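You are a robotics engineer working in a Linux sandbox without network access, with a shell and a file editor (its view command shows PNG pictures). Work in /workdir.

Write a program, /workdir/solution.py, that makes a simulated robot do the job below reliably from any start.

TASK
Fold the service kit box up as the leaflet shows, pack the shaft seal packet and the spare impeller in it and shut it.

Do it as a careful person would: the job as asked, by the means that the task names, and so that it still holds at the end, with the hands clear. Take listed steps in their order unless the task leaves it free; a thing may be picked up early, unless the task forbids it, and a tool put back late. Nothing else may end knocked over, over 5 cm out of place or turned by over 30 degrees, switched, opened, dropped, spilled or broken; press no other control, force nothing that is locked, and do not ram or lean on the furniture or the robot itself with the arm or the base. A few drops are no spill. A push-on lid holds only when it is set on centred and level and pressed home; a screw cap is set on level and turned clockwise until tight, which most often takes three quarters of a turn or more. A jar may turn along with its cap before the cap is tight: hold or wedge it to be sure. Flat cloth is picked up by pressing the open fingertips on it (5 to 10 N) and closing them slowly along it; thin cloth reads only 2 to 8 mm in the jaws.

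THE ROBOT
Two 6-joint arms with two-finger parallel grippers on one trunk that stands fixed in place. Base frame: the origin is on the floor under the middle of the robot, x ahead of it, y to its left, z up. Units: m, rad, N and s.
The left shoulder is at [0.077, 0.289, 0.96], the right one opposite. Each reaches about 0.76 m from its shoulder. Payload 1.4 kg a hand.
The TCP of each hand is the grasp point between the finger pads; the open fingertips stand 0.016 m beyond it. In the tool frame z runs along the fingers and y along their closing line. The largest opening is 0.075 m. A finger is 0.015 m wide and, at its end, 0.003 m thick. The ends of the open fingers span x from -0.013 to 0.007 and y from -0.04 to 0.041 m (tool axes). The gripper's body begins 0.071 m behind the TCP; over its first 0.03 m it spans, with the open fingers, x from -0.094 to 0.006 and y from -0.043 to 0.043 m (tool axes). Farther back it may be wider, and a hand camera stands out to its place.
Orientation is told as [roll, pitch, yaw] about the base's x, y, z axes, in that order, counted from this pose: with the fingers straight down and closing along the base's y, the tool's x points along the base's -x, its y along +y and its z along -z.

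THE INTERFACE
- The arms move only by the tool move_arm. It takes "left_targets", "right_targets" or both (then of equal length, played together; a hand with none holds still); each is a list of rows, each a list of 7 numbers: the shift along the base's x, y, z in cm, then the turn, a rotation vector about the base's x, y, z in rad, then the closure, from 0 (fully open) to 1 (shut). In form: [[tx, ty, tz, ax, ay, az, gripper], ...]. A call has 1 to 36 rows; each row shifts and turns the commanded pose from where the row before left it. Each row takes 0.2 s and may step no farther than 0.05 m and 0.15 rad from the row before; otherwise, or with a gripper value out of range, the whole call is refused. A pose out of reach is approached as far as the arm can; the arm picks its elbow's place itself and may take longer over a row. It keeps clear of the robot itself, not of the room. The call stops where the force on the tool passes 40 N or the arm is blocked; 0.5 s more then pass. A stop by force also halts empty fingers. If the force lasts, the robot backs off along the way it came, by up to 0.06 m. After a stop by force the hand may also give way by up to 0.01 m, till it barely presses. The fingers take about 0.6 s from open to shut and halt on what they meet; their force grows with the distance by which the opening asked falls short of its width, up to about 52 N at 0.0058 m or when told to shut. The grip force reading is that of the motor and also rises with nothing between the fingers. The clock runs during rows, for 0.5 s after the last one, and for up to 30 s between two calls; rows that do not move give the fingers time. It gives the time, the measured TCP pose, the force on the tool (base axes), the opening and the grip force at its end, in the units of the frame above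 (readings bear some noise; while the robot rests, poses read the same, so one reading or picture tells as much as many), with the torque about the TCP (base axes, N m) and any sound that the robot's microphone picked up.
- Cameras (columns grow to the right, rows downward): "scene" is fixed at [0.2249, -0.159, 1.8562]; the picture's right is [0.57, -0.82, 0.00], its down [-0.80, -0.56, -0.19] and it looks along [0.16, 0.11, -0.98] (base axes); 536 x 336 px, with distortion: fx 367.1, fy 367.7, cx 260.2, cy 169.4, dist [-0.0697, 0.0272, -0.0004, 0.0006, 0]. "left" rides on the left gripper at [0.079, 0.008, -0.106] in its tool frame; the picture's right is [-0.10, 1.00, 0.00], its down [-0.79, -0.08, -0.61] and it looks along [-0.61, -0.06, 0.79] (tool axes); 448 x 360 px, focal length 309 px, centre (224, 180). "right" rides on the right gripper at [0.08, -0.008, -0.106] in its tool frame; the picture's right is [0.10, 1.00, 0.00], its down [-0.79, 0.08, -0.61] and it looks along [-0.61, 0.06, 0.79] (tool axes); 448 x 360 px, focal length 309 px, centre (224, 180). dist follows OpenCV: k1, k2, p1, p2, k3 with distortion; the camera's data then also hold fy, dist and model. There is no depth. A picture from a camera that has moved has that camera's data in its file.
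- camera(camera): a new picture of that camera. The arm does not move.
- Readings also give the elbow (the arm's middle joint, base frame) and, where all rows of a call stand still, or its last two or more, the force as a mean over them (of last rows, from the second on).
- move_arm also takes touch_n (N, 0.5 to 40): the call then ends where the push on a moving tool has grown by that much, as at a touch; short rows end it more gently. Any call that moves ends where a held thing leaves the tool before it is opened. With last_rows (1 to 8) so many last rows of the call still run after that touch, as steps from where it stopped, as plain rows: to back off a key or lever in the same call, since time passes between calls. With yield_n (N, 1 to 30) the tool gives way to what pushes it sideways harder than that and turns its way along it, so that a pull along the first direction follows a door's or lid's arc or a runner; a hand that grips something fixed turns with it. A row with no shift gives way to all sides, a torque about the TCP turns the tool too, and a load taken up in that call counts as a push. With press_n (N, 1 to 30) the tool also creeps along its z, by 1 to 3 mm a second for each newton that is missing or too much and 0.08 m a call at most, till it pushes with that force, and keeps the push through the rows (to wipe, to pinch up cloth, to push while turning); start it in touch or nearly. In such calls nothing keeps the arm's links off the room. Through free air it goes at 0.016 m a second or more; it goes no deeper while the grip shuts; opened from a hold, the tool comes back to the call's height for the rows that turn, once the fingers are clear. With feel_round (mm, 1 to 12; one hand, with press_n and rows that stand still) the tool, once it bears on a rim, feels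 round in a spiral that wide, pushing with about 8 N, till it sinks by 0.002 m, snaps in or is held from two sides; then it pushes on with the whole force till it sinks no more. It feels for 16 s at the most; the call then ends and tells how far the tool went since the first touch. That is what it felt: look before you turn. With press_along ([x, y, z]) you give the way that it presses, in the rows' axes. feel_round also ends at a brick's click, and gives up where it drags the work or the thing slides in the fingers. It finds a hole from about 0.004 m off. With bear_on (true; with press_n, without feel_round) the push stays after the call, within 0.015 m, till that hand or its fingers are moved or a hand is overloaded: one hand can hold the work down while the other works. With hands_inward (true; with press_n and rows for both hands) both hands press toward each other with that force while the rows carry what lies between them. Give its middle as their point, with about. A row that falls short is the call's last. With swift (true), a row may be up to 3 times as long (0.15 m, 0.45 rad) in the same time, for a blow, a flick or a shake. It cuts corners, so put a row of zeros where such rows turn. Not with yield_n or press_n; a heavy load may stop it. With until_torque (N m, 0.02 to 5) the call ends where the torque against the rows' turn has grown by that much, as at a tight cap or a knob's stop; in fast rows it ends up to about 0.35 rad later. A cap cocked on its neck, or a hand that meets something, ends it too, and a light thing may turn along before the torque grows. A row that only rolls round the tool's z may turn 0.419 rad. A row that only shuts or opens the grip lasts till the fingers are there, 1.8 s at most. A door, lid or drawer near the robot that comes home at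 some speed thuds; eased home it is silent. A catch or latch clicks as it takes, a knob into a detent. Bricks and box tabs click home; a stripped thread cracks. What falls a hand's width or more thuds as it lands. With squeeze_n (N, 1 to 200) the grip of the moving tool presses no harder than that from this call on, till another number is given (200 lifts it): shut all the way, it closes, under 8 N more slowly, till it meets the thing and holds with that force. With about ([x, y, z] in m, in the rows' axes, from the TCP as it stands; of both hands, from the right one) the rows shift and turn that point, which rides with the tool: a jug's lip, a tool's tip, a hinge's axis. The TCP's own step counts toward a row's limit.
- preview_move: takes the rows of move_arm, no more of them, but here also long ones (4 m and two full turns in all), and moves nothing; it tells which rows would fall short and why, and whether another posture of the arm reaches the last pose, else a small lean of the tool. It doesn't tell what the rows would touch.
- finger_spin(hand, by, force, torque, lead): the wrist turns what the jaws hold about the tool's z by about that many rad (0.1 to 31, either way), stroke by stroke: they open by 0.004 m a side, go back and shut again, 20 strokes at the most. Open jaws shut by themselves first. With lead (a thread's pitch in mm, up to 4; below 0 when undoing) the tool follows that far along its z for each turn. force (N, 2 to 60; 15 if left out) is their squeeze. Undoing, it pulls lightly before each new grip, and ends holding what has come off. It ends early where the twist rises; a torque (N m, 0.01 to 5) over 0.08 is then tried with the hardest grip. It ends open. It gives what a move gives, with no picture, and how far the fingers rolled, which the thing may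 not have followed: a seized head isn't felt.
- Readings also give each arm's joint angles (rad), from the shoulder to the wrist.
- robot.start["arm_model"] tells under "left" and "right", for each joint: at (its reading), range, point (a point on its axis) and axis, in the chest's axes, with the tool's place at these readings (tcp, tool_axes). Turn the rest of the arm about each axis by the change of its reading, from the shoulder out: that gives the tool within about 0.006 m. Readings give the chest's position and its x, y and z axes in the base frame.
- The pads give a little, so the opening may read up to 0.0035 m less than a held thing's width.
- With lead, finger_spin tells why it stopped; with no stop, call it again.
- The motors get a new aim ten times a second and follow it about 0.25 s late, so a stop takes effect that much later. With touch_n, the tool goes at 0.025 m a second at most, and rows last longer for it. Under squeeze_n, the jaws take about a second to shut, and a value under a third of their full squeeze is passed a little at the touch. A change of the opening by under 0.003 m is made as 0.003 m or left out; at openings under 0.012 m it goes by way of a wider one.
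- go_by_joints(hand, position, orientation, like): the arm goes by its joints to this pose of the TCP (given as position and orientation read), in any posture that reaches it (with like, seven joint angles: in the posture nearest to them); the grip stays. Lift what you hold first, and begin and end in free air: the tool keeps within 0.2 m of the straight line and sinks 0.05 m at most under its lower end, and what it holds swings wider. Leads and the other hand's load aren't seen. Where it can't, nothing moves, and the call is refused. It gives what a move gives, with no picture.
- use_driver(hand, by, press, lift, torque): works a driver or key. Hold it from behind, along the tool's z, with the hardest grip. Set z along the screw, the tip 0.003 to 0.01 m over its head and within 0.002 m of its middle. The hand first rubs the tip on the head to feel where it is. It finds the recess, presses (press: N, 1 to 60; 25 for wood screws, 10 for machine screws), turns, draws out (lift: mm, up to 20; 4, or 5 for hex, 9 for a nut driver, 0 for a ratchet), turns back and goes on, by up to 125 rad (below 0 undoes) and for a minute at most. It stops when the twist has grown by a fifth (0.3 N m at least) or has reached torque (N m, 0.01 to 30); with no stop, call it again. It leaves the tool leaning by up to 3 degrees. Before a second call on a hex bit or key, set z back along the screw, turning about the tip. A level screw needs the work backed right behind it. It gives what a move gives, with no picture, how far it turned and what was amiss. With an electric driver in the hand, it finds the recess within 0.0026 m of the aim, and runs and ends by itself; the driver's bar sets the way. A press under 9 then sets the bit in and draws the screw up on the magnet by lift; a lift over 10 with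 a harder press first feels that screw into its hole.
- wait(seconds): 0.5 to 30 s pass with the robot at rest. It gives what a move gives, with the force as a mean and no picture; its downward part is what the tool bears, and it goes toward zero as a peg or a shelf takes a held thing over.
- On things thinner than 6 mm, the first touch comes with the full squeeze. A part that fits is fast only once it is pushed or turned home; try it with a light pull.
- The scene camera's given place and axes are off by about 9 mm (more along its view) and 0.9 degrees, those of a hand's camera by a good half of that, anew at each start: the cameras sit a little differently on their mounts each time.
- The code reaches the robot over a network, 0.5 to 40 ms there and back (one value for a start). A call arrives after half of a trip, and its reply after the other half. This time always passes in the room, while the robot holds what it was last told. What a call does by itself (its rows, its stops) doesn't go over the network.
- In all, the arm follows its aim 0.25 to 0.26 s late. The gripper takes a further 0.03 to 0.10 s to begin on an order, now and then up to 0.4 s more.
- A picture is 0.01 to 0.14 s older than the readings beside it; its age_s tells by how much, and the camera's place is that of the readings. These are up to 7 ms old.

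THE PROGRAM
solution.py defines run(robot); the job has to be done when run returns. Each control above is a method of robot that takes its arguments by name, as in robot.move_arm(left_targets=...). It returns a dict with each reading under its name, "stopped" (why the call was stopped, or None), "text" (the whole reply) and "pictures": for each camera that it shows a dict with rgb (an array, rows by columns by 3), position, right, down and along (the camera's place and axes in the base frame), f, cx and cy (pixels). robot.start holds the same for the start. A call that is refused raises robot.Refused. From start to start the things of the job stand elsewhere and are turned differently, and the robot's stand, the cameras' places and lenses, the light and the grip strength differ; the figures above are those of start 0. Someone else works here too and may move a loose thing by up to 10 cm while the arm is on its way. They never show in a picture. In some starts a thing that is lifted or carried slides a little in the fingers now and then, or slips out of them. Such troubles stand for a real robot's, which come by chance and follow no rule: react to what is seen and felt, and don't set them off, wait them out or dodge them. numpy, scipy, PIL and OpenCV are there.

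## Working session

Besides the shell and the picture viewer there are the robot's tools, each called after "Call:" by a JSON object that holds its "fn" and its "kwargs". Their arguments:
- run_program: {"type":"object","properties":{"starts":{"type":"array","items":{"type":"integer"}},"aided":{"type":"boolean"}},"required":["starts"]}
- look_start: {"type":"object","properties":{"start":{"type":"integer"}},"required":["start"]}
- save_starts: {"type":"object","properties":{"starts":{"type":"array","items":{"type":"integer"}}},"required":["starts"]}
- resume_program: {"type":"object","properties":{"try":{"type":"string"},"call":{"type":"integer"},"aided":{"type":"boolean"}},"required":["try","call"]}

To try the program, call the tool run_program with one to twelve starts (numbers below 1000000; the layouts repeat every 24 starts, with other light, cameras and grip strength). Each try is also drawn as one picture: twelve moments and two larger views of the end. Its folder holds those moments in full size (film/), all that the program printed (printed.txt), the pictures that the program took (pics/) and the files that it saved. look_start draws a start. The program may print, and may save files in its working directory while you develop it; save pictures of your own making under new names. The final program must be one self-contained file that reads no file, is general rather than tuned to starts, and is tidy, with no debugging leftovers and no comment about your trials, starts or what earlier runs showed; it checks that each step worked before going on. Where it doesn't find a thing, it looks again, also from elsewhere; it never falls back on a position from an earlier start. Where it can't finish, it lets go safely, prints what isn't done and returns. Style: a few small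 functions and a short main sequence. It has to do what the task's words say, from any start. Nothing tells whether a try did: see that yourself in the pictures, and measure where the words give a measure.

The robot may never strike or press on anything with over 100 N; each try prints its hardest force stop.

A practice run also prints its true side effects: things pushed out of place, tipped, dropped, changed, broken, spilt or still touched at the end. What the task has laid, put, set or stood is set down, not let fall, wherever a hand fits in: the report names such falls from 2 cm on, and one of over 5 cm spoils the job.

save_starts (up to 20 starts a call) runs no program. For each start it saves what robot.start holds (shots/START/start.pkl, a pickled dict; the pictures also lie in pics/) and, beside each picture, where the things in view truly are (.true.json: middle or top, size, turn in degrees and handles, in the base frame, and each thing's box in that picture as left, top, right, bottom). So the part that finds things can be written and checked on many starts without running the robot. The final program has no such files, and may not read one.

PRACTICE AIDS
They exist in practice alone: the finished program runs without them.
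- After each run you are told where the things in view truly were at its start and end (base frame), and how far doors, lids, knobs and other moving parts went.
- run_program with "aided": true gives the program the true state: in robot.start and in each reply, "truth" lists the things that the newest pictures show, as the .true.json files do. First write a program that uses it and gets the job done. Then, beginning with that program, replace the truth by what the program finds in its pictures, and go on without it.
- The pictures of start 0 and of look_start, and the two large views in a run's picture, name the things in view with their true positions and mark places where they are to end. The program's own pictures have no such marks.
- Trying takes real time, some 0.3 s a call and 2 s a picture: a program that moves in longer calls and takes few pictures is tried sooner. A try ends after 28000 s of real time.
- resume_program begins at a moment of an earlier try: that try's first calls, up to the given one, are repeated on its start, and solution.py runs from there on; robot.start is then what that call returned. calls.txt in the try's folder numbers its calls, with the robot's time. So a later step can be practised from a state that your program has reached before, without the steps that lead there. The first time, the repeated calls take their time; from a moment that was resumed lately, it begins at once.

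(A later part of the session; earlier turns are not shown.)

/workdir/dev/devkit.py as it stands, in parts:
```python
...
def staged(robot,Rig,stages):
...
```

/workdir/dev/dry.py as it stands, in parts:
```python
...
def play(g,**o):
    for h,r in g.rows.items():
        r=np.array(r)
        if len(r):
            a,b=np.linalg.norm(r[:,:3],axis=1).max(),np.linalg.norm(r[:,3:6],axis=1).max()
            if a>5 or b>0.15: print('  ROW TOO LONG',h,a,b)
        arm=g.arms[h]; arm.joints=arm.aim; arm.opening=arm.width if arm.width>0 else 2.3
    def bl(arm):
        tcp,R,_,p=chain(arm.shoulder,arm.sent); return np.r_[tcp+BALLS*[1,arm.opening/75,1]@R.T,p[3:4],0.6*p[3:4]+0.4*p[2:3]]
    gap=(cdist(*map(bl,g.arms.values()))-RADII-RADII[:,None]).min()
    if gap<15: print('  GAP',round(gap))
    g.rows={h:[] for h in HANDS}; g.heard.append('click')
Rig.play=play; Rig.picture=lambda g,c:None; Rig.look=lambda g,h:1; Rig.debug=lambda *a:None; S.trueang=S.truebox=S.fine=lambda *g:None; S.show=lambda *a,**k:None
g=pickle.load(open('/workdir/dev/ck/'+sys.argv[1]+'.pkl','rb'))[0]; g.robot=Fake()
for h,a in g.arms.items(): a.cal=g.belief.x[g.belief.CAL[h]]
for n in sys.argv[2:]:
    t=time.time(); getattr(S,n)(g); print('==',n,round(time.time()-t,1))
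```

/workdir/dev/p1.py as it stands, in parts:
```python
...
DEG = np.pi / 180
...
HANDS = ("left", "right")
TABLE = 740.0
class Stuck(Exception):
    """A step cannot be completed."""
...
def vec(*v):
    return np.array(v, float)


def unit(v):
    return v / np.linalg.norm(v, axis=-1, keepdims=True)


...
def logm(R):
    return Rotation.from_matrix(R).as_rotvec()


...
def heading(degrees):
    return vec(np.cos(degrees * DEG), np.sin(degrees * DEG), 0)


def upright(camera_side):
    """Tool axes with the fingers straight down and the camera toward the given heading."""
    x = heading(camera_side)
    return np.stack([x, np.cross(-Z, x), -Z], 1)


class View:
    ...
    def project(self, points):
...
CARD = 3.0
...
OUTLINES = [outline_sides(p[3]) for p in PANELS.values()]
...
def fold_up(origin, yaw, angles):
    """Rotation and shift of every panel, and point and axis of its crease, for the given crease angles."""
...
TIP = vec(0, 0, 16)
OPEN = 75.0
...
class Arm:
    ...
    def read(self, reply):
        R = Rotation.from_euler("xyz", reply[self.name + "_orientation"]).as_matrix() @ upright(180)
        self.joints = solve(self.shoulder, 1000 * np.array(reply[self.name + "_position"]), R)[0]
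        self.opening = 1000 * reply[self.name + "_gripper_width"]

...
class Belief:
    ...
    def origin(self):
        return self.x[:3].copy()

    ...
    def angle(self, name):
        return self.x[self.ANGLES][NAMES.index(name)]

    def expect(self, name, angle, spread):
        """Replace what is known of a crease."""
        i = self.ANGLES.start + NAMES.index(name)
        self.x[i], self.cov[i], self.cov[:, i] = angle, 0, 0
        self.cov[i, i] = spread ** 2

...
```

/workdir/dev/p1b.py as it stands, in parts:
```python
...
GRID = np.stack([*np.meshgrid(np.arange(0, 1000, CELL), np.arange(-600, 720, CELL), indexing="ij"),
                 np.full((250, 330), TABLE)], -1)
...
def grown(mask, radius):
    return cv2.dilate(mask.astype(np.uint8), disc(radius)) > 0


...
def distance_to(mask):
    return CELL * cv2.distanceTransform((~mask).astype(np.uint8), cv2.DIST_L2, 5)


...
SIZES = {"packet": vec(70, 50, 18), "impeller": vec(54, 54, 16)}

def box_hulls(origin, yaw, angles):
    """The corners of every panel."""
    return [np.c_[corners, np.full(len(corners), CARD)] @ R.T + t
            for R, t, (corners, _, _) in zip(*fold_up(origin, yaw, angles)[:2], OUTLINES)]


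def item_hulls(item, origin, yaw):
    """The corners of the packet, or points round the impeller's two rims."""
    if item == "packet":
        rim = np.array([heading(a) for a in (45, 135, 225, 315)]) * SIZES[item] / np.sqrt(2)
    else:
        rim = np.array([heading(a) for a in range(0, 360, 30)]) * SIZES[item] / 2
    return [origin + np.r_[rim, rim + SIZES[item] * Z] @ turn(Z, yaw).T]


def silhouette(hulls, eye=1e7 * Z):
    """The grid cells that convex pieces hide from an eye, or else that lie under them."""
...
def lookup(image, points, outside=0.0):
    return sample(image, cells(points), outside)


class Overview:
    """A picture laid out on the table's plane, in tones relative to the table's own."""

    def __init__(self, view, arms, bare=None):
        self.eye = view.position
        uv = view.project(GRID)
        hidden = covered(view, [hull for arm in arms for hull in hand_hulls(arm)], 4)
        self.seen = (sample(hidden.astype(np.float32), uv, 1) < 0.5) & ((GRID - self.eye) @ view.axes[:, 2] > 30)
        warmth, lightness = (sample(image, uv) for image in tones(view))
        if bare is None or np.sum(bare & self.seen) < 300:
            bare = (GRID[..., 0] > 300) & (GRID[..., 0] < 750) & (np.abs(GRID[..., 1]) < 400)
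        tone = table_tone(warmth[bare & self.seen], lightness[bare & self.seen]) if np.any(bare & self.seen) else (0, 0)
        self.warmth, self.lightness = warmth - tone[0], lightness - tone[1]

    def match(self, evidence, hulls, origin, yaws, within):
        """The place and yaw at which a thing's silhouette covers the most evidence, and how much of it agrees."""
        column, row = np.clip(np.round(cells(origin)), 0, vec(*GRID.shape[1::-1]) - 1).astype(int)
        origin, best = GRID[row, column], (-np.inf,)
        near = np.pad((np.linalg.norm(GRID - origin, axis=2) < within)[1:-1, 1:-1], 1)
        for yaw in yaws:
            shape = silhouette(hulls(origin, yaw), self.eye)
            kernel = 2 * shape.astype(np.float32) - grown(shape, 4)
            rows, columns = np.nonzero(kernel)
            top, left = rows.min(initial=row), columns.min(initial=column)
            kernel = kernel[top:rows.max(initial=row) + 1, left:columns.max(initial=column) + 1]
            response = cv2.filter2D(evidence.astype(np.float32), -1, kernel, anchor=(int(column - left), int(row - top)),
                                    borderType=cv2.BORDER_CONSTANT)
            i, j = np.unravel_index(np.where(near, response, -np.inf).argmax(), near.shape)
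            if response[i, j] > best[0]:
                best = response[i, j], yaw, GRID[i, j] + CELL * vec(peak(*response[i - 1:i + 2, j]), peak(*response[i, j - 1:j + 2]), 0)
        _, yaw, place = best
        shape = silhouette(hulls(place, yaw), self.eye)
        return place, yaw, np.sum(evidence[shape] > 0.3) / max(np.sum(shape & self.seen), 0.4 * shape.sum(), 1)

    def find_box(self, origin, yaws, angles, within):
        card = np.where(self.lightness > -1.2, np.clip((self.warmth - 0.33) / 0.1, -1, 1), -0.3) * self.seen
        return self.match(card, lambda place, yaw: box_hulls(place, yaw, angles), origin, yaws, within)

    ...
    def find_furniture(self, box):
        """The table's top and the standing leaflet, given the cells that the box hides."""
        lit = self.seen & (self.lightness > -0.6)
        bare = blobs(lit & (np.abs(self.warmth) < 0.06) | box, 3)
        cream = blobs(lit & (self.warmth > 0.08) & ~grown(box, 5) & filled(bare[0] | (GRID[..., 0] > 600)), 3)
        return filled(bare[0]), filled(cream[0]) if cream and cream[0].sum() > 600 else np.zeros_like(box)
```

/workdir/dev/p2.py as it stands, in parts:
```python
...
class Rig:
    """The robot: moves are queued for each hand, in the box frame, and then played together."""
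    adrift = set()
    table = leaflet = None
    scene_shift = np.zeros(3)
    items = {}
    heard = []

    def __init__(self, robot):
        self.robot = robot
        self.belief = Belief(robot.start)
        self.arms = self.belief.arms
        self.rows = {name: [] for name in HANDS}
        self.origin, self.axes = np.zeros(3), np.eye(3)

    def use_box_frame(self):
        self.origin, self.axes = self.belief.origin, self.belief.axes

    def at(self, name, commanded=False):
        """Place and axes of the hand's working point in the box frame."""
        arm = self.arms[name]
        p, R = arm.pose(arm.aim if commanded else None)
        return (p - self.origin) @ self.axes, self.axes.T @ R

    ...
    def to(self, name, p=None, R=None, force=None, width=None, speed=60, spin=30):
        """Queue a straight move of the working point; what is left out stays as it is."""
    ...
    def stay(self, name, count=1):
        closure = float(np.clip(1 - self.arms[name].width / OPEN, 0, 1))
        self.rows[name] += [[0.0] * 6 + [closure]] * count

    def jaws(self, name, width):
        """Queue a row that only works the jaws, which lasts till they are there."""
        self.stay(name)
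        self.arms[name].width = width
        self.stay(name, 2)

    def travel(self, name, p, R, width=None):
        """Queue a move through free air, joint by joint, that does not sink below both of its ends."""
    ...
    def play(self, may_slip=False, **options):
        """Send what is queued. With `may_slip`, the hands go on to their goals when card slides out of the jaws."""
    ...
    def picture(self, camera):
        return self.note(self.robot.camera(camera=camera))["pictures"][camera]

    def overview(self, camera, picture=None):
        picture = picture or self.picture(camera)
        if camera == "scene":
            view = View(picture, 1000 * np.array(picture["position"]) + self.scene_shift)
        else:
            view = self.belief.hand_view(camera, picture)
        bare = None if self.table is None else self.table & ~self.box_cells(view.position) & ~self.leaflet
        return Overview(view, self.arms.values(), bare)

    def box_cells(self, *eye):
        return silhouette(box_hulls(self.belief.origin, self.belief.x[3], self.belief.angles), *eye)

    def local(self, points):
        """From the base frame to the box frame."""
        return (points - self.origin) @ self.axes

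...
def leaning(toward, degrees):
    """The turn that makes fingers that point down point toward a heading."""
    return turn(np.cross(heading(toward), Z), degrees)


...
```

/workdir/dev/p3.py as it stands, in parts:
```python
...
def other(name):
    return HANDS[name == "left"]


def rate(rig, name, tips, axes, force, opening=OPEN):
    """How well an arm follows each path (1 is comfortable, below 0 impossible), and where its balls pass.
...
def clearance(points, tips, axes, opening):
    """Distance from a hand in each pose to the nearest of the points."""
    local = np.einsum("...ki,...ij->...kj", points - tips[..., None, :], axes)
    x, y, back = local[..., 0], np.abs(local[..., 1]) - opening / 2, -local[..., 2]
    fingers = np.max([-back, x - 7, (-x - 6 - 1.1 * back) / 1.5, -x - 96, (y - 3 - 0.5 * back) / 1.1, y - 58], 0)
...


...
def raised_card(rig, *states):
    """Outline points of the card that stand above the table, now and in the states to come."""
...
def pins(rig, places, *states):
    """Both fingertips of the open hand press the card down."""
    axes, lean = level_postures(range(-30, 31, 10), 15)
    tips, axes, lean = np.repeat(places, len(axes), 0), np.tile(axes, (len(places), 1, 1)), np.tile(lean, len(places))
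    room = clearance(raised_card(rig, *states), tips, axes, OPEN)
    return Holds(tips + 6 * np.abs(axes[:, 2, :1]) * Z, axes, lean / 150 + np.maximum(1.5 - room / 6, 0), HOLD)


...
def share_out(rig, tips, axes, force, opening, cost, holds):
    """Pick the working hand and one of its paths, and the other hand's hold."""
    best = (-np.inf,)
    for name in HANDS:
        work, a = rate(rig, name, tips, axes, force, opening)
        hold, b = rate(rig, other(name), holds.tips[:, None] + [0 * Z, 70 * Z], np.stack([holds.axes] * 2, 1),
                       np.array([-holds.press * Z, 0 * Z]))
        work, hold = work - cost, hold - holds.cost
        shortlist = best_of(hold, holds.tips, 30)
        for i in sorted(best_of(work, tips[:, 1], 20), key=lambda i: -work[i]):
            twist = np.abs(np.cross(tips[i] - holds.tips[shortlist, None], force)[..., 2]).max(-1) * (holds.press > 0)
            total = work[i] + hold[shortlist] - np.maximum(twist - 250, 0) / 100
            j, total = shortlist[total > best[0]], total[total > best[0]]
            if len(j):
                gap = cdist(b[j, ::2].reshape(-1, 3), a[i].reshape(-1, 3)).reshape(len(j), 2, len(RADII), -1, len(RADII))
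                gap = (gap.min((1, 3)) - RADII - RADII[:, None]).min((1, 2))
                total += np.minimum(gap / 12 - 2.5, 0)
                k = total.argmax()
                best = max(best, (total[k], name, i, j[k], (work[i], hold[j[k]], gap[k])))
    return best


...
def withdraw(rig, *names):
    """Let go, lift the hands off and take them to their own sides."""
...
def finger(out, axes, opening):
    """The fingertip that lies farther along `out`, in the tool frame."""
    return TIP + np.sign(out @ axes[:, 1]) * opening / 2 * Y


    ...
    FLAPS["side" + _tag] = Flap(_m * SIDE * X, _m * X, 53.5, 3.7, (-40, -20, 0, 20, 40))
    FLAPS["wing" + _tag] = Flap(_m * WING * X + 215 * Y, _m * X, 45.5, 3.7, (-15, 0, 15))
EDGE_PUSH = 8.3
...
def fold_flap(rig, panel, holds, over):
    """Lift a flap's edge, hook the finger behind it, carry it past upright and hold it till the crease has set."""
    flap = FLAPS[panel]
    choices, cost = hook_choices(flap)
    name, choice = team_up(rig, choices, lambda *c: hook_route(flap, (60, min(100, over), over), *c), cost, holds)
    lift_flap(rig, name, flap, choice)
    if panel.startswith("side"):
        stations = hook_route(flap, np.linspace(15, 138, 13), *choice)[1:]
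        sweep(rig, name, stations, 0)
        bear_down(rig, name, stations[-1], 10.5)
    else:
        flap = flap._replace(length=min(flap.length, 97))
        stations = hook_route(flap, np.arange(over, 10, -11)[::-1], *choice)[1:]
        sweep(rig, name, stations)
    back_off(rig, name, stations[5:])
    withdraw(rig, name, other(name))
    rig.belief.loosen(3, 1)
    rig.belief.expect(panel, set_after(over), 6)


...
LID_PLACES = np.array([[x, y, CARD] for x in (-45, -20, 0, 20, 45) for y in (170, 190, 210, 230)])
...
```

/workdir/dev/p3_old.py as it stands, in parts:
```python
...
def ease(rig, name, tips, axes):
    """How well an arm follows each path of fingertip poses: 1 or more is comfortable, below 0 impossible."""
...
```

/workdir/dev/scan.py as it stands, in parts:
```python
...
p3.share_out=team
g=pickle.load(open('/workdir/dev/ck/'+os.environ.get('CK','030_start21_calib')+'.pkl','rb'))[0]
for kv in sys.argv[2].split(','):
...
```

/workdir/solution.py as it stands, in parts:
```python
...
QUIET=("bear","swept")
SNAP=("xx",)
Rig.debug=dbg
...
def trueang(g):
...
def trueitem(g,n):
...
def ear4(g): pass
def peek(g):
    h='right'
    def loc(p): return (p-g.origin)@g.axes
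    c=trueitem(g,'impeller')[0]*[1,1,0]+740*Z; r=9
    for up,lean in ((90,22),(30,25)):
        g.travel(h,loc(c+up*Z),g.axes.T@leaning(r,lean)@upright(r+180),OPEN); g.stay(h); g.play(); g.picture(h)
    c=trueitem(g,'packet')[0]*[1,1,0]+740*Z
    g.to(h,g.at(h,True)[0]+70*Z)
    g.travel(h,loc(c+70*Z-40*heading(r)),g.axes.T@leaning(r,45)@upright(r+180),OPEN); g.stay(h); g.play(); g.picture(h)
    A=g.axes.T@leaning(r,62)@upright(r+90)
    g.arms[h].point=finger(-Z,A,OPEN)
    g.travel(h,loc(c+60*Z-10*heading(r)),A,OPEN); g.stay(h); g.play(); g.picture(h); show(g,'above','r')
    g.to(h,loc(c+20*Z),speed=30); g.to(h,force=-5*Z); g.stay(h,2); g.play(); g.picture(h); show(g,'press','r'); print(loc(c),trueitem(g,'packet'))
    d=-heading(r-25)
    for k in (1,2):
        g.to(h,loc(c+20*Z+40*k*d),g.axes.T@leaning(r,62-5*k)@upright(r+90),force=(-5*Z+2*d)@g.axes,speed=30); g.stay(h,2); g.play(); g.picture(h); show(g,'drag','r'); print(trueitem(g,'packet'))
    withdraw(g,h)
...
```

View /workdir/dev/out/m.png

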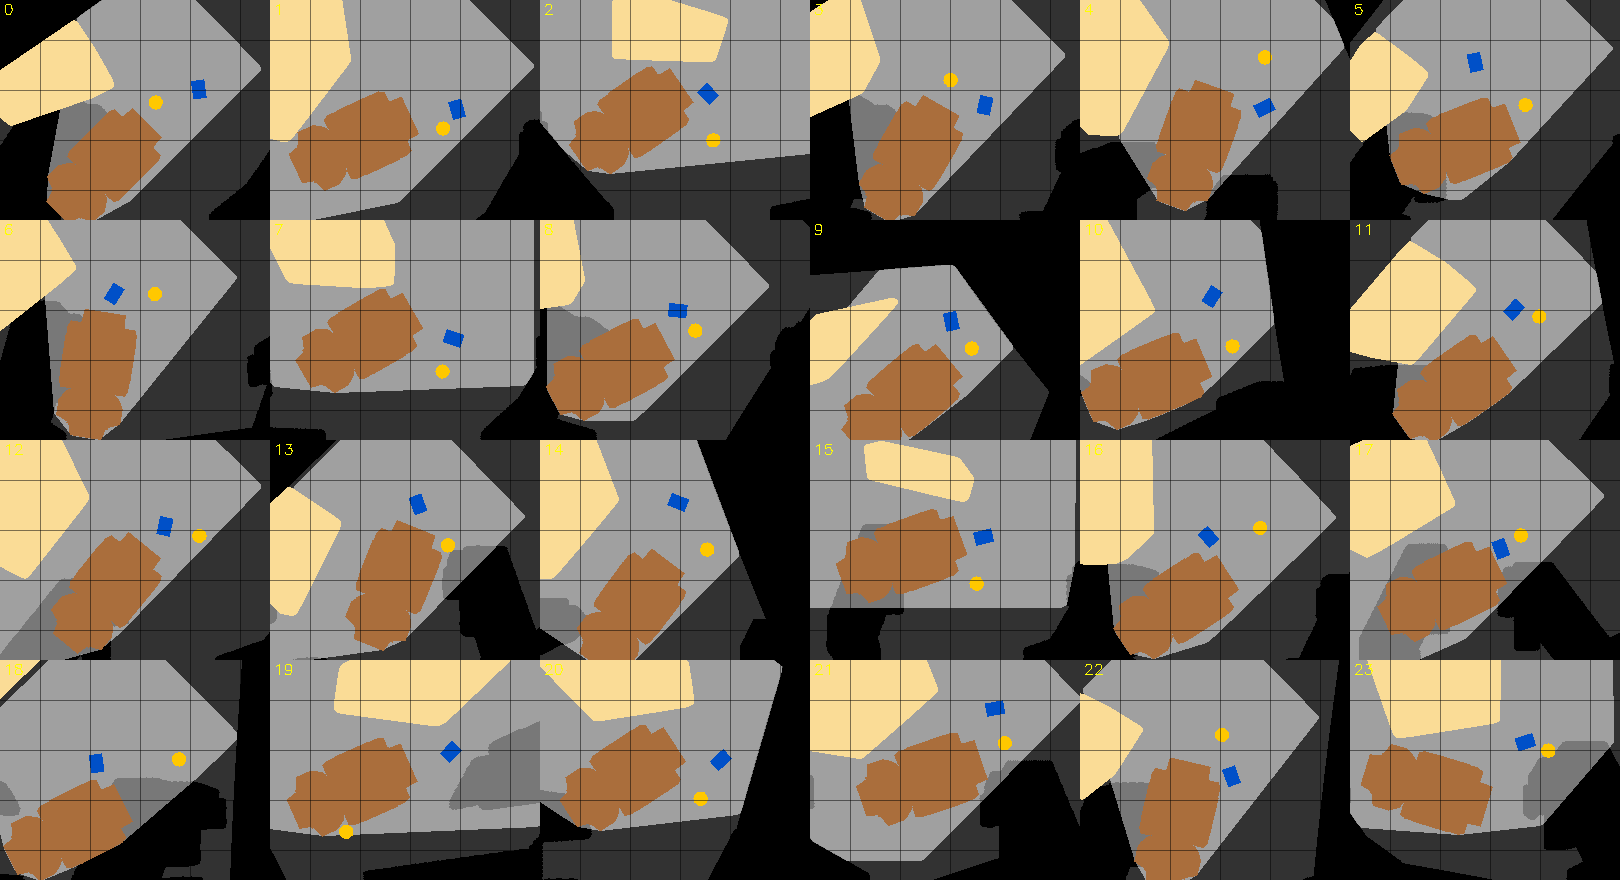

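```bash
cd /workdir; python3 - <<'E'
s=open('dev/p1b.py').read()
s=s.replace('''    def __init__(self, view, arms, bare=None):
        self.eye = view.position
        uv = view.project(GRID)
''','''    def __init__(self, view, height, arms, bare):
        self.eye = view.position - (height - TABLE) * Z
        uv = view.project(GRID + (height - TABLE) * Z)
''')
s=s.replace('''def box_hulls(origin, yaw, angles):
    """The corners of every panel."""
    return [np.c_[corners, np.full(len(corners), CARD)] @ R.T + t
            for R, t, (corners, _, _) in zip(*fold_up(origin, yaw, angles)[:2], OUTLINES)]''','''def box_hulls(origin, yaw, angles):
    """The corners of every panel."""
    return [np.c_[corners, np.full(len(corners), CARD)] @ R.T + t
            for R, t, (corners, _, _) in zip(*fold_up(vec(*origin[:2], TABLE), yaw, angles)[:2], OUTLINES)]''')
s=s.replace("return [origin + np.r_[rim,","return [vec(*origin[:2], TABLE) + np.r_[rim,")
s=s.replace("near = np.pad((np.linalg.norm(GRID - origin, axis=2)","near = np.pad((np.linalg.norm(GRID - origin, axis=2)")
open('dev/p1b.py','w').write(s)
s=open('dev/p2.py').read()
s=s.replace("return Overview(view, self.arms.values(), bare)","return Overview(view, self.belief.origin[2], self.arms.values(), bare)")
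s=s.replace("    items = {}\n","    items = None\n")
open('dev/p2.py','w').write(s)
E
cat > dev/p4.py <<'E'
from p3 import *

# ---------------------------------------------------------------- the packet and the impeller

LEANS = np.arange(-10, 46, 5)
PACKED = {"packet": vec(31, 3, CARD), "impeller": vec(-41, 3, CARD)}


def see_item(rig, item, camera, within):
    """Look for an item on the table round its last known place, and tell whether it was seen."""
    overview = rig.overview(camera)
    allowed = ~grown(~rig.table, 2) & ~grown(rig.box_cells(overview.eye) | rig.leaflet, 2)
    place, yaw, agrees = overview.find_item(item, rig.items[item][0], allowed, within)
    print("see", item, camera, place[:2], yaw, round(agrees, 2))
    if agrees > 0.6:
        rig.items[item] = place, yaw
    return agrees > 0.6


def find_item(rig, item):
    """Look from above, and then with each hand from several places."""
    withdraw(rig, *HANDS)
    if see_item(rig, item, "scene", 1000):
        return
    for name, x, y in (("right", 400, -250), ("right", 520, -200), ("right", 470, -50), ("left", 480, 150)):
        rig.travel(name, rig.local(vec(x, y, 920)), rig.axes.T @ upright(180), width=OPEN)
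        rig.stay(name)
        rig.play()
        seen = see_item(rig, item, name, 1000)
        withdraw(rig, name)
        if seen:
            return
    raise Stuck(f"the {item} is not to be seen")


def item_place(rig, item):
    return rig.local(rig.items[item][0]) * [1, 1, 0]


def free_room(rig, item, keep_clear):
    """For each grid cell, the distance to the table's edge or to whatever else is there."""
    others = [hull for n, pose in rig.items.items() if n != item for hull in item_hulls(n, *pose)]
    return distance_to(~rig.table | rig.leaflet | rig.box_cells() | silhouette(others) | keep_clear)


def grasp_paths(rig, item, name, places, sides):
    """For each place, camera side and lean: the fingertips' place, the tool axes, and a score for going down there."""
    axes = np.array([[leaning(side, -lean) @ upright(side) for lean in LEANS] for side in sides])
    tips = places[:, None, None] + 7 * axes[..., 2] / -axes[..., 2:, 2] + (7 + 6 * np.abs(axes[..., 2:, 0])) * Z
    axes = np.broadcast_to(axes, tips.shape + (3,))
    score = rate(rig, name, tips[..., None, :] + [0 * Z, 70 * Z], np.stack([axes] * 2, -3), np.zeros((2, 3)))[0]
    others = [rig.local(item_hulls(n, *pose)[0]) for n, pose in rig.items.items() if n != item]
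    points = np.concatenate([raised_card(rig)] + [hull[hull[:, 2] > 8] for hull in others])
    room = np.array([clearance(points, t, a, 66) for t, a in zip(tips, axes)])
    return tips, axes, score - np.abs(LEANS - 10) / 150 - np.maximum(1.5 - room / 4, 0)


def plan_carry(rig, item, goals, goal_sides, goal_cost):
    """The best hand, and its poses for picking up and for setting down, which share one lean."""
    yaw = rig.items[item][1] - rig.belief.x[3]
    sides = (yaw, yaw + 180) if item == "packet" else range(0, 360, 15)
    best = (-np.inf,)
    for name in HANDS:
        *pick, first = grasp_paths(rig, item, name, item_place(rig, item)[None], sides)
        *put, second = grasp_paths(rig, item, name, goals, goal_sides)
        second = second - np.reshape(goal_cost, (-1, 1, 1))
        for k in range(len(LEANS)):
            i, j = (np.unravel_index(s[..., k].argmax(), s.shape[:2]) + (k,) for s in (first, second))
            score = min(first[i], second[j]) + 0.1 * (first[i] + second[j])
            if score > best[0]:
                best = score, name, [a[i] for a in pick], [a[j] for a in put], goals[j[0]]
    return best


def pick_up(rig, item, name, tip, axes):
    """Close the jaws on the item with the fingertips down on the table, and lift it a little."""
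    rig.to(name, tip + 28 * Z, axes)
    rig.to(name, tip, force=-1.5 * Z, speed=40)
    rig.stay(name)
    rig.play()
    rig.debug("down", name)
    if rig.at(name)[0][2] > tip[2] + 9:
        raise Stuck(f"a finger came down on the {item}")
    rig.to(name, force=0 * Z)
    rig.jaws(name, 0)
    rig.play(squeeze_n=20)
    rig.debug("gripped", name)
    if abs(rig.arms[name].opening - SIZES[item][1]) > 9:
        raise Stuck(f"the {item} is not in the jaws")
    rig.to(name, tip + 25 * Z)


def set_down(rig, item, name, tip, axes):
    """Lower the item till it bears, and let go."""
    rig.to(name, tip + 14 * Z, axes)
    rig.to(name, tip, force=-2.5 * Z, speed=25)
    rig.stay(name, 2)
    rig.play()
    rig.debug("set", name)
    if abs(rig.arms[name].opening - SIZES[item][1]) > 9:
        raise Stuck(f"the {item} has slipped out")
    rig.to(name, force=0 * Z)
    rig.jaws(name, 66)
    rig.to(name, tip + 80 * Z)
    rig.play()


def carry(rig, item, goals, goal_sides, goal_cost=0):
    """Take an item to the best of the goals, low over the table. Tells whether any could be reached."""
    for _ in range(5):
        score, name, (tip, axes), put, goal = plan_carry(rig, item, goals, goal_sides, goal_cost)
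        print("carry", item, name, round(score, 2), tip, axes[:, 2] * 10, put[0], put[1][:, 0] * 10)
        if score < 0.25:
            return False
        rig.arms[name].point = TIP
        if np.linalg.norm(rig.at(name)[0] - tip - 65 * Z) < 14 and logm(rig.at(name)[1] @ axes.T).ptp() < 0.3:
            break
        withdraw(rig, other(name))
        rig.travel(name, tip + 65 * Z, axes, width=OPEN)
        rig.stay(name)
        rig.play()
        if not see_item(rig, item, name, 130):
            find_item(rig, item)
    else:
        raise Stuck(f"the {item} could not be closed in on")
    pick_up(rig, item, name, tip, axes)
    share = np.linspace(0, 1, 30)[:, None]
    over_card = cdist((tip + share * (put[0] - tip))[:, :2], raised_card(rig)[:-1, :2]).min(1, initial=999) < 70
    if over_card.any():
        rig.to(name, tip + share[max(over_card.argmax() - 1, 0)] * (put[0] - tip) + 25 * Z, speed=100)
        rig.to(name, rig.at(name, commanded=True)[0] + 48 * Z)
    rig.travel(name, put[0] + (73 if over_card.any() else 25) * Z, put[1])
    rig.stay(name)
    rig.play()
    rig.debug("carried", name)
    set_down(rig, item, name, *put)
    turned = logm(put[1] @ axes.T)[2] / DEG
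    rig.items[item] = rig.origin + rig.axes @ goal, rig.items[item][1] + turned
    rig.debug("left", name)
    withdraw(rig, name)
    return True


def draw_in(rig, item):
    """Press a fingertip on an item that is too far off to be gripped, and draw it nearer."""
    room, best = free_room(rig, item, False), (-np.inf,)
    for name, roll, lean, toward, far in product(HANDS, (90, -90), (50, 56, 62, 68), range(-60, 61, 15), (50, 90, 130, 170)):
        place, shoulder = rig.items[item][0], rig.arms[name].shoulder
        radial = np.angle(complex(*(place - shoulder)[:2]), deg=True)
        path = place - np.linspace(0.3, 1, 6)[:, None] * far * heading(radial + toward)
        axes = rig.axes.T @ leaning(radial, lean) @ upright(radial + roll)
        tips = rig.local(np.array([place, path[-1]])) + SIZES[item] * Z + axes @ (TIP - finger(-Z, axes, OPEN))
        score = (rate(rig, name, tips, np.array([axes] * 2), np.array([-5 * Z] * 2))[0] - lean / 200
                 - max(np.linalg.norm((path[-1] - shoulder)[:2]) - 530, 0) / 80 - max(50 - lookup(room, path).min(), 0) / 5)
        if score > best[0]:
            best = score, name, axes, rig.local(path[-1]) - rig.local(place)
    score, name, axes, shift = best
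    print("draw", item, name, round(score, 2), shift)
    rig.arms[name].point = finger(-Z, axes, OPEN)
    rig.travel(name, item_place(rig, item) + 75 * Z + 0.2 * shift, axes, width=OPEN)
    rig.stay(name)
    rig.play()
    before = item_place(rig, item)
    if see_item(rig, item, name, 130) and np.linalg.norm(item_place(rig, item) - before) < 35:
        top = item_place(rig, item) + SIZES[item] * Z
        rig.to(name, top + 25 * Z)
        rig.to(name, top, speed=30)
        rig.to(name, force=-5 * Z)
        rig.to(name, force=2 * unit(shift) - 5 * Z)
        rig.to(name, top + shift, speed=40)
        rig.to(name, force=-5 * Z)
        rig.play()
        rig.debug("drawn", name)
    withdraw(rig, name)
    find_item(rig, item)


def park(rig, item, keep_clear=False):
    """Put an item on a free spot that the right hand reaches with ease."""
    for _ in range(4):
        room = free_room(rig, item, keep_clear)[::5, ::5]
        spots = GRID[::5, ::5]
        cost = (np.maximum(np.linalg.norm((spots - rig.arms["right"].shoulder)[..., :2], axis=2) - 480, 0) / 200
                + np.linalg.norm(spots - rig.items[item][0], axis=2) / 1500 + np.maximum(62 - room, 0) / 25)
        best = np.argsort(cost, None)[:6]
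        if carry(rig, item, rig.local(spots.reshape(-1, 3)[best]) * [1, 1, 0], range(0, 360, 30), cost.flat[best] / 2):
            return
        draw_in(rig, item)
    raise Stuck(f"the {item} could not be moved")


def pack(rig, item):
    for _ in range(3):
        if carry(rig, item, PACKED[item][None], (0, 180)):
            return
        park(rig, item)
    raise Stuck(f"the {item} could not be packed")
E
sed -i 's/logm(rig.at(name)\[1\] @ axes.T).ptp() < 0.3/np.linalg.norm(logm(rig.at(name)[1] @ axes.T)) < 0.4/' dev/p4.py
python3 - <<'E'
s=open('/workdir/solution.py').read()
a=s.index('def peek')
s=s[:a]+'''def maps(g):
    o=g.overview('scene'); pl=o.find_box(g.belief.origin,[g.belief.x[3]],g.belief.angles,80)[0]
    g.scene_shift=(g.belief.origin-pl)*[1,1,0]; o=g.overview('scene'); g.table,g.leaflet=o.find_furniture(g.box_cells(o.eye))
    g.items={n:(vec(550,-100,TABLE),0) for n in SIZES}
    for n in SIZES: see_item(g,n,'scene',1000)
def pack1(g): pack(g,'impeller'); print(trueitem(g,'impeller'))
def pack2(g): pack(g,'packet'); g.picture('scene'); print([(g.local(trueitem(g,n)[0]),trueitem(g,n)[1:]) for n in SIZES])
def run(robot): staged(robot,Rig,[ear4,maps,pack1,pack2])
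'''
s=s.replace('SNAP=("xx",)','SNAP=("carried","left")')
open('/workdir/solution.py','w').write(s)
s=open('/workdir/dev/dry.py').read()
s=s.replace("for n in sys.argv[2:]:","""import p4
if g.table is None:
    g.table=GRID[...,0]+GRID[...,1]>200; g.leaflet=GRID[...,0]+GRID[...,1]>950; g.items={'packet':(vec(767,-179,740),-83),'impeller':(vec(632,-221,740),0)}
p4.see_item=lambda *a:True; S.trueitem=lambda *a:(np.zeros(3),0,0)
for n in sys.argv[2:]:""")
open('/workdir/dev/dry.py','w').write(s)
E
rm dev/ck/094*; timeout 200 python3 dev/dry.py 093_start21_ear4 pack1 pack2
```

```text
carry impeller right 1.0 [ 182.  -246.9    2.5] [ 4.1 -1.1 -9.1] [-37.7   3.    5.5] [-9.1  0.  -4.2]
carry impeller right 1.0 [ 182.  -246.9    2.5] [ 4.1 -1.1 -9.1] [-37.7   3.    5.5] [-9.1  0.  -4.2]Traceback (most recent call last):
  File "/workdir/dev/dry.py", line 29, in <module>
    t=time.time(); getattr(S,n)(g); print('==',n,round(time.time()-t,1))
                   ~~~~~~~~~~~~^^^
  File "/workdir/solution.py", line 25, in pack1
    def pack1(g): pack(g,'impeller'); print(trueitem(g,'impeller'))
                  ~~~~^^^^^^^^^^^^^^
  File "/workdir/dev/p4.py", line 194, in pack
    if carry(rig, item, PACKED[item][None], (0, 180)):
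       ~~~~~^^^^^^^^^^^^^^^^^^^^^^^^^^^^^^^^^^^^^^^^^
  File "/workdir/dev/p4.py", line 126, in carry
    pick_up(rig, item, name, tip, axes)
    ~~~~~~~^^^^^^^^^^^^^^^^^^^^^^^^^^^^
  File "/workdir/dev/p4.py", line 89, in pick_up
    raise Stuck(f"the {item} is not in the jaws")
p1.Stuck: the impeller is not in the jaws
```

```bash
cd /workdir; sed -i "s/arm.opening=arm.width if arm.width>0 else 2.3/arm.opening=arm.width if arm.width>0 else 52 if sys._getframe(1).f_globals['__name__']=='p4' else 2.3/" dev/dry.py; timeout 200 python3 dev/dry.py 093_start21_ear4 pack1 pack2
```

```text
carry impeller right 1.0 [ 182.  -246.9    2.5] [ 4.1 -1.1 -9.1] [-37.7   3.    5.5] [-9.1  0.  -4.2]
carry impeller right 1.0 [ 182.  -246.9    2.5] [ 4.1 -1.1 -9.1] [-37.7   3.    5.5] [-9.1  0.  -4.2]
(array([0., 0., 0.]), 0, 0)
== pack1 0.2
carry packet right -25.99 [ 320.7 -244.8    2.1] [ 0.6  3.4 -9.4] [33.5  3.   5.1] [-9.4  0.  -3.4]
carry packet right -25.92 [ 320.2 -247.3    0. ] [  0.   0. -10.] [  65.7 -166.7    0. ] [-10.   0.   0.]
draw packet right 0.32 [-168.3   23.8    0. ]
carry packet right -25.92 [ 320.2 -247.3    0. ] [  0.   0. -10.] [  65.7 -166.7    0. ] [-10.   0.   0.]
draw packet right 0.32 [-168.3   23.8    0. ]
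carry packet right -25.92 [ 320.2 -247.3    0. ] [  0.   0. -10.] [  65.7 -166.7    0. ] [-10.   0.   0.]
draw packet right 0.32 [-168.3   23.8    0. ]
carry packet right -25.92 [ 320.2 -247.3    0. ] [  0.   0. -10.] [  65.7 -166.7    0. ] [-10.   0.   0.]
draw packet right 0.32 [-168.3   23.8    0. ]Traceback (most recent call last):
  File "/workdir/dev/dry.py", line 29, in <module>
    t=time.time(); getattr(S,n)(g); print('==',n,round(time.time()-t,1))
                   ~~~~~~~~~~~~^^^
  File "/workdir/solution.py", line 26, in pack2
    def pack2(g): pack(g,'packet'); g.picture('scene'); print([(g.local(trueitem(g,n)[0]),trueitem(g,n)[1:]) for n in SIZES])
                  ~~~~^^^^^^^^^^^^
  File "/workdir/dev/p4.py", line 196, in pack
    park(rig, item)
    ~~~~^^^^^^^^^^^
  File "/workdir/dev/p4.py", line 189, in park
    raise Stuck(f"the {item} could not be moved")
p1.Stuck: the packet could not be moved
```

```bash
cd /workdir; sed -i 's/if panel.startswith("side"):/if panel.startswith(("side", "wing")):/' dev/p3.py
python3 - <<'E'
s=open('/workdir/solution.py').read()
s=s.replace("def run(","""def flap(g): fold_flap(g,'flap',pins(g,LID_PLACES,{'flap':105}),105); trueang(g)
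def wing1(g): fold_flap(g,'wing+',pins(g,LID_PLACES,{'wing+':152}),152); trueang(g)
def wing2(g): fold_flap(g,'wing-',pins(g,LID_PLACES,{'wing-':152}),152); trueang(g)
def run(""")
open('/workdir/solution.py','w').write(s)
E
cat > dev/scan2.py <<'E'
"CK=.. python3 dev/scan2.py ops angles Yref xs ys yaws : grid of plan scores; (x,y) is the place of box point (0,Yref)"
import sys,os; os.environ['OMP_NUM_THREADS']=os.environ['OPENBLAS_NUM_THREADS']='1'
sys.path.insert(0,'/workdir/dev'); sys.path.insert(0,'/workdir')
import solution as S, p3, pickle, multiprocessing as mp
from solution import *
class Done(Exception): pass
real=share_out
def team(*a):
    r=real(*a); raise Done(r[0])
p3.share_out=team
g=pickle.load(open('/workdir/dev/ck/'+os.environ.get('CK','030_start21_calib')+'.pkl','rb'))[0]; g.belief.x[2]=740
for kv in sys.argv[2].split(','):
    if '=' in kv: k,v=kv.split('='); g.belief.expect(k.replace('_',' '),float(v),1)
ref=float(sys.argv[3]); xs,ys,yaws=([float(v) for v in a.split(',')] for a in sys.argv[4:7])
def f(a):
    x,y,yaw=a; g.belief.x[:2]=(vec(x,y,0)-ref*heading(yaw+90))[:2]; g.belief.x[3]=yaw; g.use_box_frame(); o=[]
    for op in sys.argv[1].split(','):
        try: getattr(S,op)(g)
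        except Done as e: o.append('%3d'%max(round(e.args[0]*10),-9))
    return ''.join(o)
with mp.Pool(2) as P:
    print('x yaw | y=',*ys)
    for yaw in yaws:
        for x in xs: print(int(x),int(yaw),*P.map(f,[(x,y,yaw) for y in ys]),sep=' |',flush=True)
E
time CK=093_start21_ear4 python3 dev/scan2.py flap,wing1,wing2 flap=55 205 330,380,430 -60,0,60,120 0,20,40,60,80
```

```text
x yaw | y= -60.0 0.0 60.0 120.0
330 |0 | -9 -8  0 | -9 -9  3 | -9 -9 -6 | -9 -9 -5
380 |0 | -9 -4 -9 | -5 -9 -9 | -4 -8 -9 | -4 -9 -7
430 |0 | -9 -6 -9 | -9 -9 -9 | -8 -9 -9 | -7  7 -9
330 |20 | -9 -8 -1 | -7 -9 -9 | -4 -7 -9 | -1 -5 -8
380 |20 | -9 -6 -9 | -9 -9 -2 | -2 -9 -2 | -2 -7 -4
430 |20 | -9 -9 -3 | -4 -9 -9 | -5 -9 -9 | -3 -1 -6
330 |40 | -9 -4 -3 | -9 -3 -6 | -9 -1 -7 | -1  0  1
380 |40 | -9 -9 -7 | -9 -9 -7 | -7 -9 -6 | -2 -4  2
430 |40 | -9 -9  2 | -9 -9 -8 | -4 -9 -6 | -3 -6 -5
330 |60 | -9 -2  0 | -9  0 -2 | -9  0 -4 | -9  1  1
380 |60 | -9 -3  1 | -9 -1 -2 | -9 -2 -4 | -8 -1 -4
430 |60 | -9 -9 15 | -9 -9  2 | -9 -3 -3 | -9 -4 -3
330 |80 | -9  0  2 | -9  2  0 | -9 -2 -2 | -9  5  2
380 |80 | -9 -9  1 | -9 -5 -5 | -9 -3 -8 | -9  4 -4
430 |80 | -9 -8  8 | -9 -1 -1 | -9 -1 -4 | -9  7 -9
real	1m36.074s
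user	2m51.458s
sys	0m9.763s
```

```bash
cd /workdir; sed -i 's/^LID_PLACES = .*/LID_PLACES = np.array([[x, y, CARD] for x in range(-60, 61, 20) for y in range(145, 260, 22)])/' dev/p3.py
CK=093_start21_ear4 python3 dev/scan.py flap,wing1,wing2 flap=55 560,-70,40 590,-70,54 560,-120,45 607,-40,60 480,-60,30 500,-20,50 430,-100,10 560,40,75
```

```text
560,-70,40 |  0.60 l [ 0.9  0.7 27.3] | -0.53 l [0.8 0.8 4.8] |  0.48 r [ 1.1  0.8 12.3]
590,-70,54 | -0.12 l [ 1.   0.7 17.9] | -0.03 l [1.1 0.8 9.7] |  0.74 r [ 1.1  0.2 23.3]
560,-120,45 | -0.33 l [ 0.9  0.8 10.6] |  0.27 l [ 0.7  0.6 17.2] |  0.47 r [ 1.1  0.9 11.7]
607,-40,60 | -0.23 l [ 1.   0.7 16.8] |  1.29 l [ 1.1  0.5 26.1] |  0.92 r [ 1.1  0.3 24.3]
480,-60,30 |  0.86 l [ 0.9  0.8 29.7] | -0.47 l [1.  0.9 1.6] |  0.66 r [ 0.9  0.8 20.7]
500,-20,50 |  0.19 l [ 1.   0.7 20.9] |  0.69 l [ 1.2  0.9 16.9] |  0.58 r [ 1.   0.3 21.5]
430,-100,10 |  0.80 l [ 1.   0.8 28.3] |  0.88 l [ 0.6  0.8 24.1] |  0.17 r [1.2 0.8 7.8]
560,40,75 | -0.66 l [ 1.   0.7 12.1] |  1.49 l [ 1.2  0.3 31.4] |  1.63 r [ 1.1  0.6 29.4]
```

```bash
cd /workdir; sed -i 's|np.maximum(twist - 250, 0) / 100|np.maximum(twist - 300, 0) / 200|; s/level_postures(range(-30, 31, 10), 15)/level_postures(range(-36, 37, 12), 15)/; s/"wing" + _tag\] = Flap(_m \* WING \* X + 215 \* Y, _m \* X, 45.5, 3.7, (-15, 0, 15))/"wing" + _tag] = Flap(_m * WING * X + 215 * Y, _m * X, 45.5, 3.7, (-18, 0, 18))/' dev/p3.py
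time CK=093_start21_ear4 python3 dev/scan2.py flap,wing1,wing2 flap=55 205 330,380,430 0,60,120,180 0,20,40,60
```

```text
x yaw | y= 0.0 60.0 120.0 180.0
330 |0 |  7 -7  9 |  8  1 10 |  8  4  9 |  8  3  7
380 |0 |  8  6  0 | 16 11  2 | 16 14  5 | 15 15  4
430 |0 |  3  8 -9 |  9 15 -7 | 14 16  4 | 13 16  3
330 |20 | 10 -3  7 | 12  3  7 | 14  6  9 | 16 13  9
380 |20 |  6 -1 11 |  7 -7 11 | 13  2 12 | 15 17  5
430 |20 |  5 -7  5 | 10 -6  0 | 12  8  2 | 13 17 -1
330 |40 |  2  6  9 |  3  9  8 |  8 10 11 | 14  5 11
380 |40 |  2  0  9 |  3  1  7 | 14  6  9 | 14  5 12
430 |40 |  2 -1 10 | 12 -1  9 | 13  3  9 | 13  7 11
330 |60 |  0 10 18 |  0 10 17 |  7 11 17 | 13 11 10
380 |60 |  0 13 15 |  0 12 14 | 11  9 18 | 13 14 11
430 |60 |  0 10 13 |  9  9 13 | 11 11 14 |  9 10 11
real	2m11.844s
user	3m42.419s
sys	0m21.012s
```

```bash
cd /workdir; sed -i 's/\[ear4,maps,pack1,pack2\]/[ear4,maps,pack1,pack2,flap,wing1,wing2]/' solution.py; timeout 200 python3 dev/dry.py 093_start21_ear4 flap wing1 wing2
```

```text
left [ 1.   0.8 29.8] (0, 180, 18, -28) hold [-40.  167.    6.5] [ 4.2  4.2 -8.1] [-5.7 -5.7 -5.9]
look 1
== flap 1.4
left [ 0.8  0.7 42.1] (18, 0, -18, -28) hold [-60.  189.    6.5] [ 2.9  5.1 -8.1] [-4.  -7.  -5.9]
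look 1
== wing1 1.6
right [  0.1   0.5 -17.2] (-18, 180, 12, -18) hold [ 20. 167.   3.] [  0.   0. -10.] [2.6 9.7 0. ]
  GAP 14
look 1
  GAP -5
  GAP -29
  GAP 4
  GAP -8
  GAP -12
  GAP -9
  GAP -8
  GAP -9
  GAP -10
  GAP -10
  GAP -6
  GAP -5
  GAP -6
  GAP -7
  GAP -10
  GAP -12
  GAP -12
  GAP -12
  GAP -12
  GAP -8
  GAP -6
  GAP -7
  GAP -8
  GAP -9
  GAP -9
  GAP -9
  GAP -10
  GAP -9
  GAP -9
  GAP -9
  GAP -9
  GAP -9
  GAP -9
  GAP -9
  GAP -9
  GAP -9
  GAP -9
  GAP -9
  GAP -9
  GAP -9
  GAP -9
  GAP -8
  GAP -8
  GAP -8
  GAP -8
  GAP -9
== wing2 3.5
```

Call:
{"fn": "resume_program", "kwargs": {"try": "093_start21", "call": 284, "aided": true}}

```text
start 21: the program ran to its end; ended at 867 s after 127 calls; force stops 0; side effects: kit box right dust is still touched; picture: runs/095_start21/film.png
truly, at the start (base frame, m): service kit box middle [0.501, 0.055, 0.741], turned 19.0 degrees; shaft seal packet middle [0.767, -0.179, 0.749], turned -83.0 degrees; service kit box inside top [0.5, 0.056, 0.743], turned 19.0 degrees; spare impeller middle [0.632, -0.221, 0.748], turned -42.0 degrees; service kit box lid flap middle [0.407, 0.334, 0.741], turned to 0.0 degrees (shut 90.0, open 0.0); service kit box left front ear middle [0.426, -0.079, 0.741], turned to -0.0 degrees (shut 90.0, open 0.0); service kit box lid middle [0.436, 0.245, 0.741], turned to 0.0 degrees (shut 90.0, open 0.0); service kit box left side middle [0.393, 0.018, 0.741], turned to -0.0 degrees (shut 90.0, open 0.0); service kit box left lid wing middle [0.339, 0.216, 0.741], turned to 0.0 degrees (shut 90.0, open 0.0); service kit box right lid wing middle [0.532, 0.281, 0.741], turned to 0.0 degrees (shut 90.0, open 0.0); service kit box inner wall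 middle [0.552, -0.1, 0.741], turned to -0.0 degrees (shut 90.0, open 0.0); service kit box wall top middle [0.543, -0.072, 0.741], turned to -0.0 degrees (shut 90.0, open 0.0); service kit box front wall middle [0.534, -0.043, 0.741], turned to -0.0 degrees (shut 90.0, open 0.0); service kit box left back ear middle [0.361, 0.116, 0.741], turned to 0.0 degrees (shut 90.0, open 0.0); service kit box back wall middle [0.468, 0.152, 0.741], turned to -0.0 degrees (shut 90.0, open 0.0); service kit box right back ear middle [0.575, 0.188, 0.741], turned to 0.0 degrees (shut 90.0, open 0.0)
truly, at the end (base frame, m): service kit box middle [0.397, -0.025, 0.741], turned 17.0 degrees; shaft seal packet middle [0.42, -0.014, 0.752], turned -164.0 degrees; service kit box inside top [0.396, -0.023, 0.743], turned 17.0 degrees; spare impeller middle [0.352, -0.034, 0.751], turned -31.0 degrees; service kit box right lid wing middle [0.398, 0.189, 0.748], turned to 162.0 degrees (shut 90.0, open 0.0); service kit box lid middle [0.339, 0.168, 0.741], turned to -0.0 degrees (shut 90.0, open 0.0); service kit box back wall middle [0.367, 0.074, 0.741], turned to 0.0 degrees (shut 90.0, open 0.0); service kit box lid flap middle [0.315, 0.248, 0.76], turned to 56.0 degrees (shut 90.0, open 0.0); service kit box right back ear middle [0.431, 0.064, 0.769], turned to 86.5 degrees (shut 90.0, open 0.0); service kit box left back ear middle [0.32, 0.029, 0.769], turned to 88.7 degrees (shut 90.0, open 0.0); service kit box left lid wing middle [0.24, 0.142, 0.742], turned to 0.0 degrees (shut 90.0, open 0.0); service kit box left side middle [0.314, -0.05, 0.768], turned to 88.9 degrees (shut 90.0, open 0.0); service kit box right side middle [0.48, 0.0, 0.768], turned to 88.9 degrees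 (shut 90.0, open 0.0); service kit box wall top middle [0.418, -0.095, 0.795], turned to 85.0 degrees (shut 90.0, open 0.0); service kit box inner wall middle [0.417, -0.092, 0.769], turned to 94.2 degrees (shut 90.0, open 0.0); service kit box front wall middle [0.419, -0.098, 0.768], turned to 89.5 degrees (shut 90.0, open 0.0)
truly, parts that move: service kit box lid flap turns from 90 (shut) to 0 (open) degrees: 0 at the start, 0 to 99.1 on the way, 56 at the end; service kit box left front ear turns from 90 (shut) to 0 (open) degrees: -0 at the start, -0 to 89.9 on the way, 89.9 at the end; service kit box lid turns from 90 (shut) to 0 (open) degrees: 0 at the start, -0.1 to 0.7 on the way, -0 at the end; service kit box left side turns from 90 (shut) to 0 (open) degrees: -0 at the start, -0 to 88.9 on the way, 88.9 at the end; service kit box left lid wing turns from 90 (shut) to 0 (open) degrees: 0 at the start, 0 to 0.3 on the way, 0 at the end; service kit box right lid wing turns from 90 (shut) to 0 (open) degrees: 0 at the start, 0 to 172 on the way, 162 at the end; service kit box inner wall turns from 90 (shut) to 0 (open) degrees: -0 at the start, -0 to 94.2 on the way, 94.2 at the end; service kit box wall top turns from 90 (shut) to 0 (open) degrees: -0 at the start, -0 to 85 on the way, 85 at the end
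```

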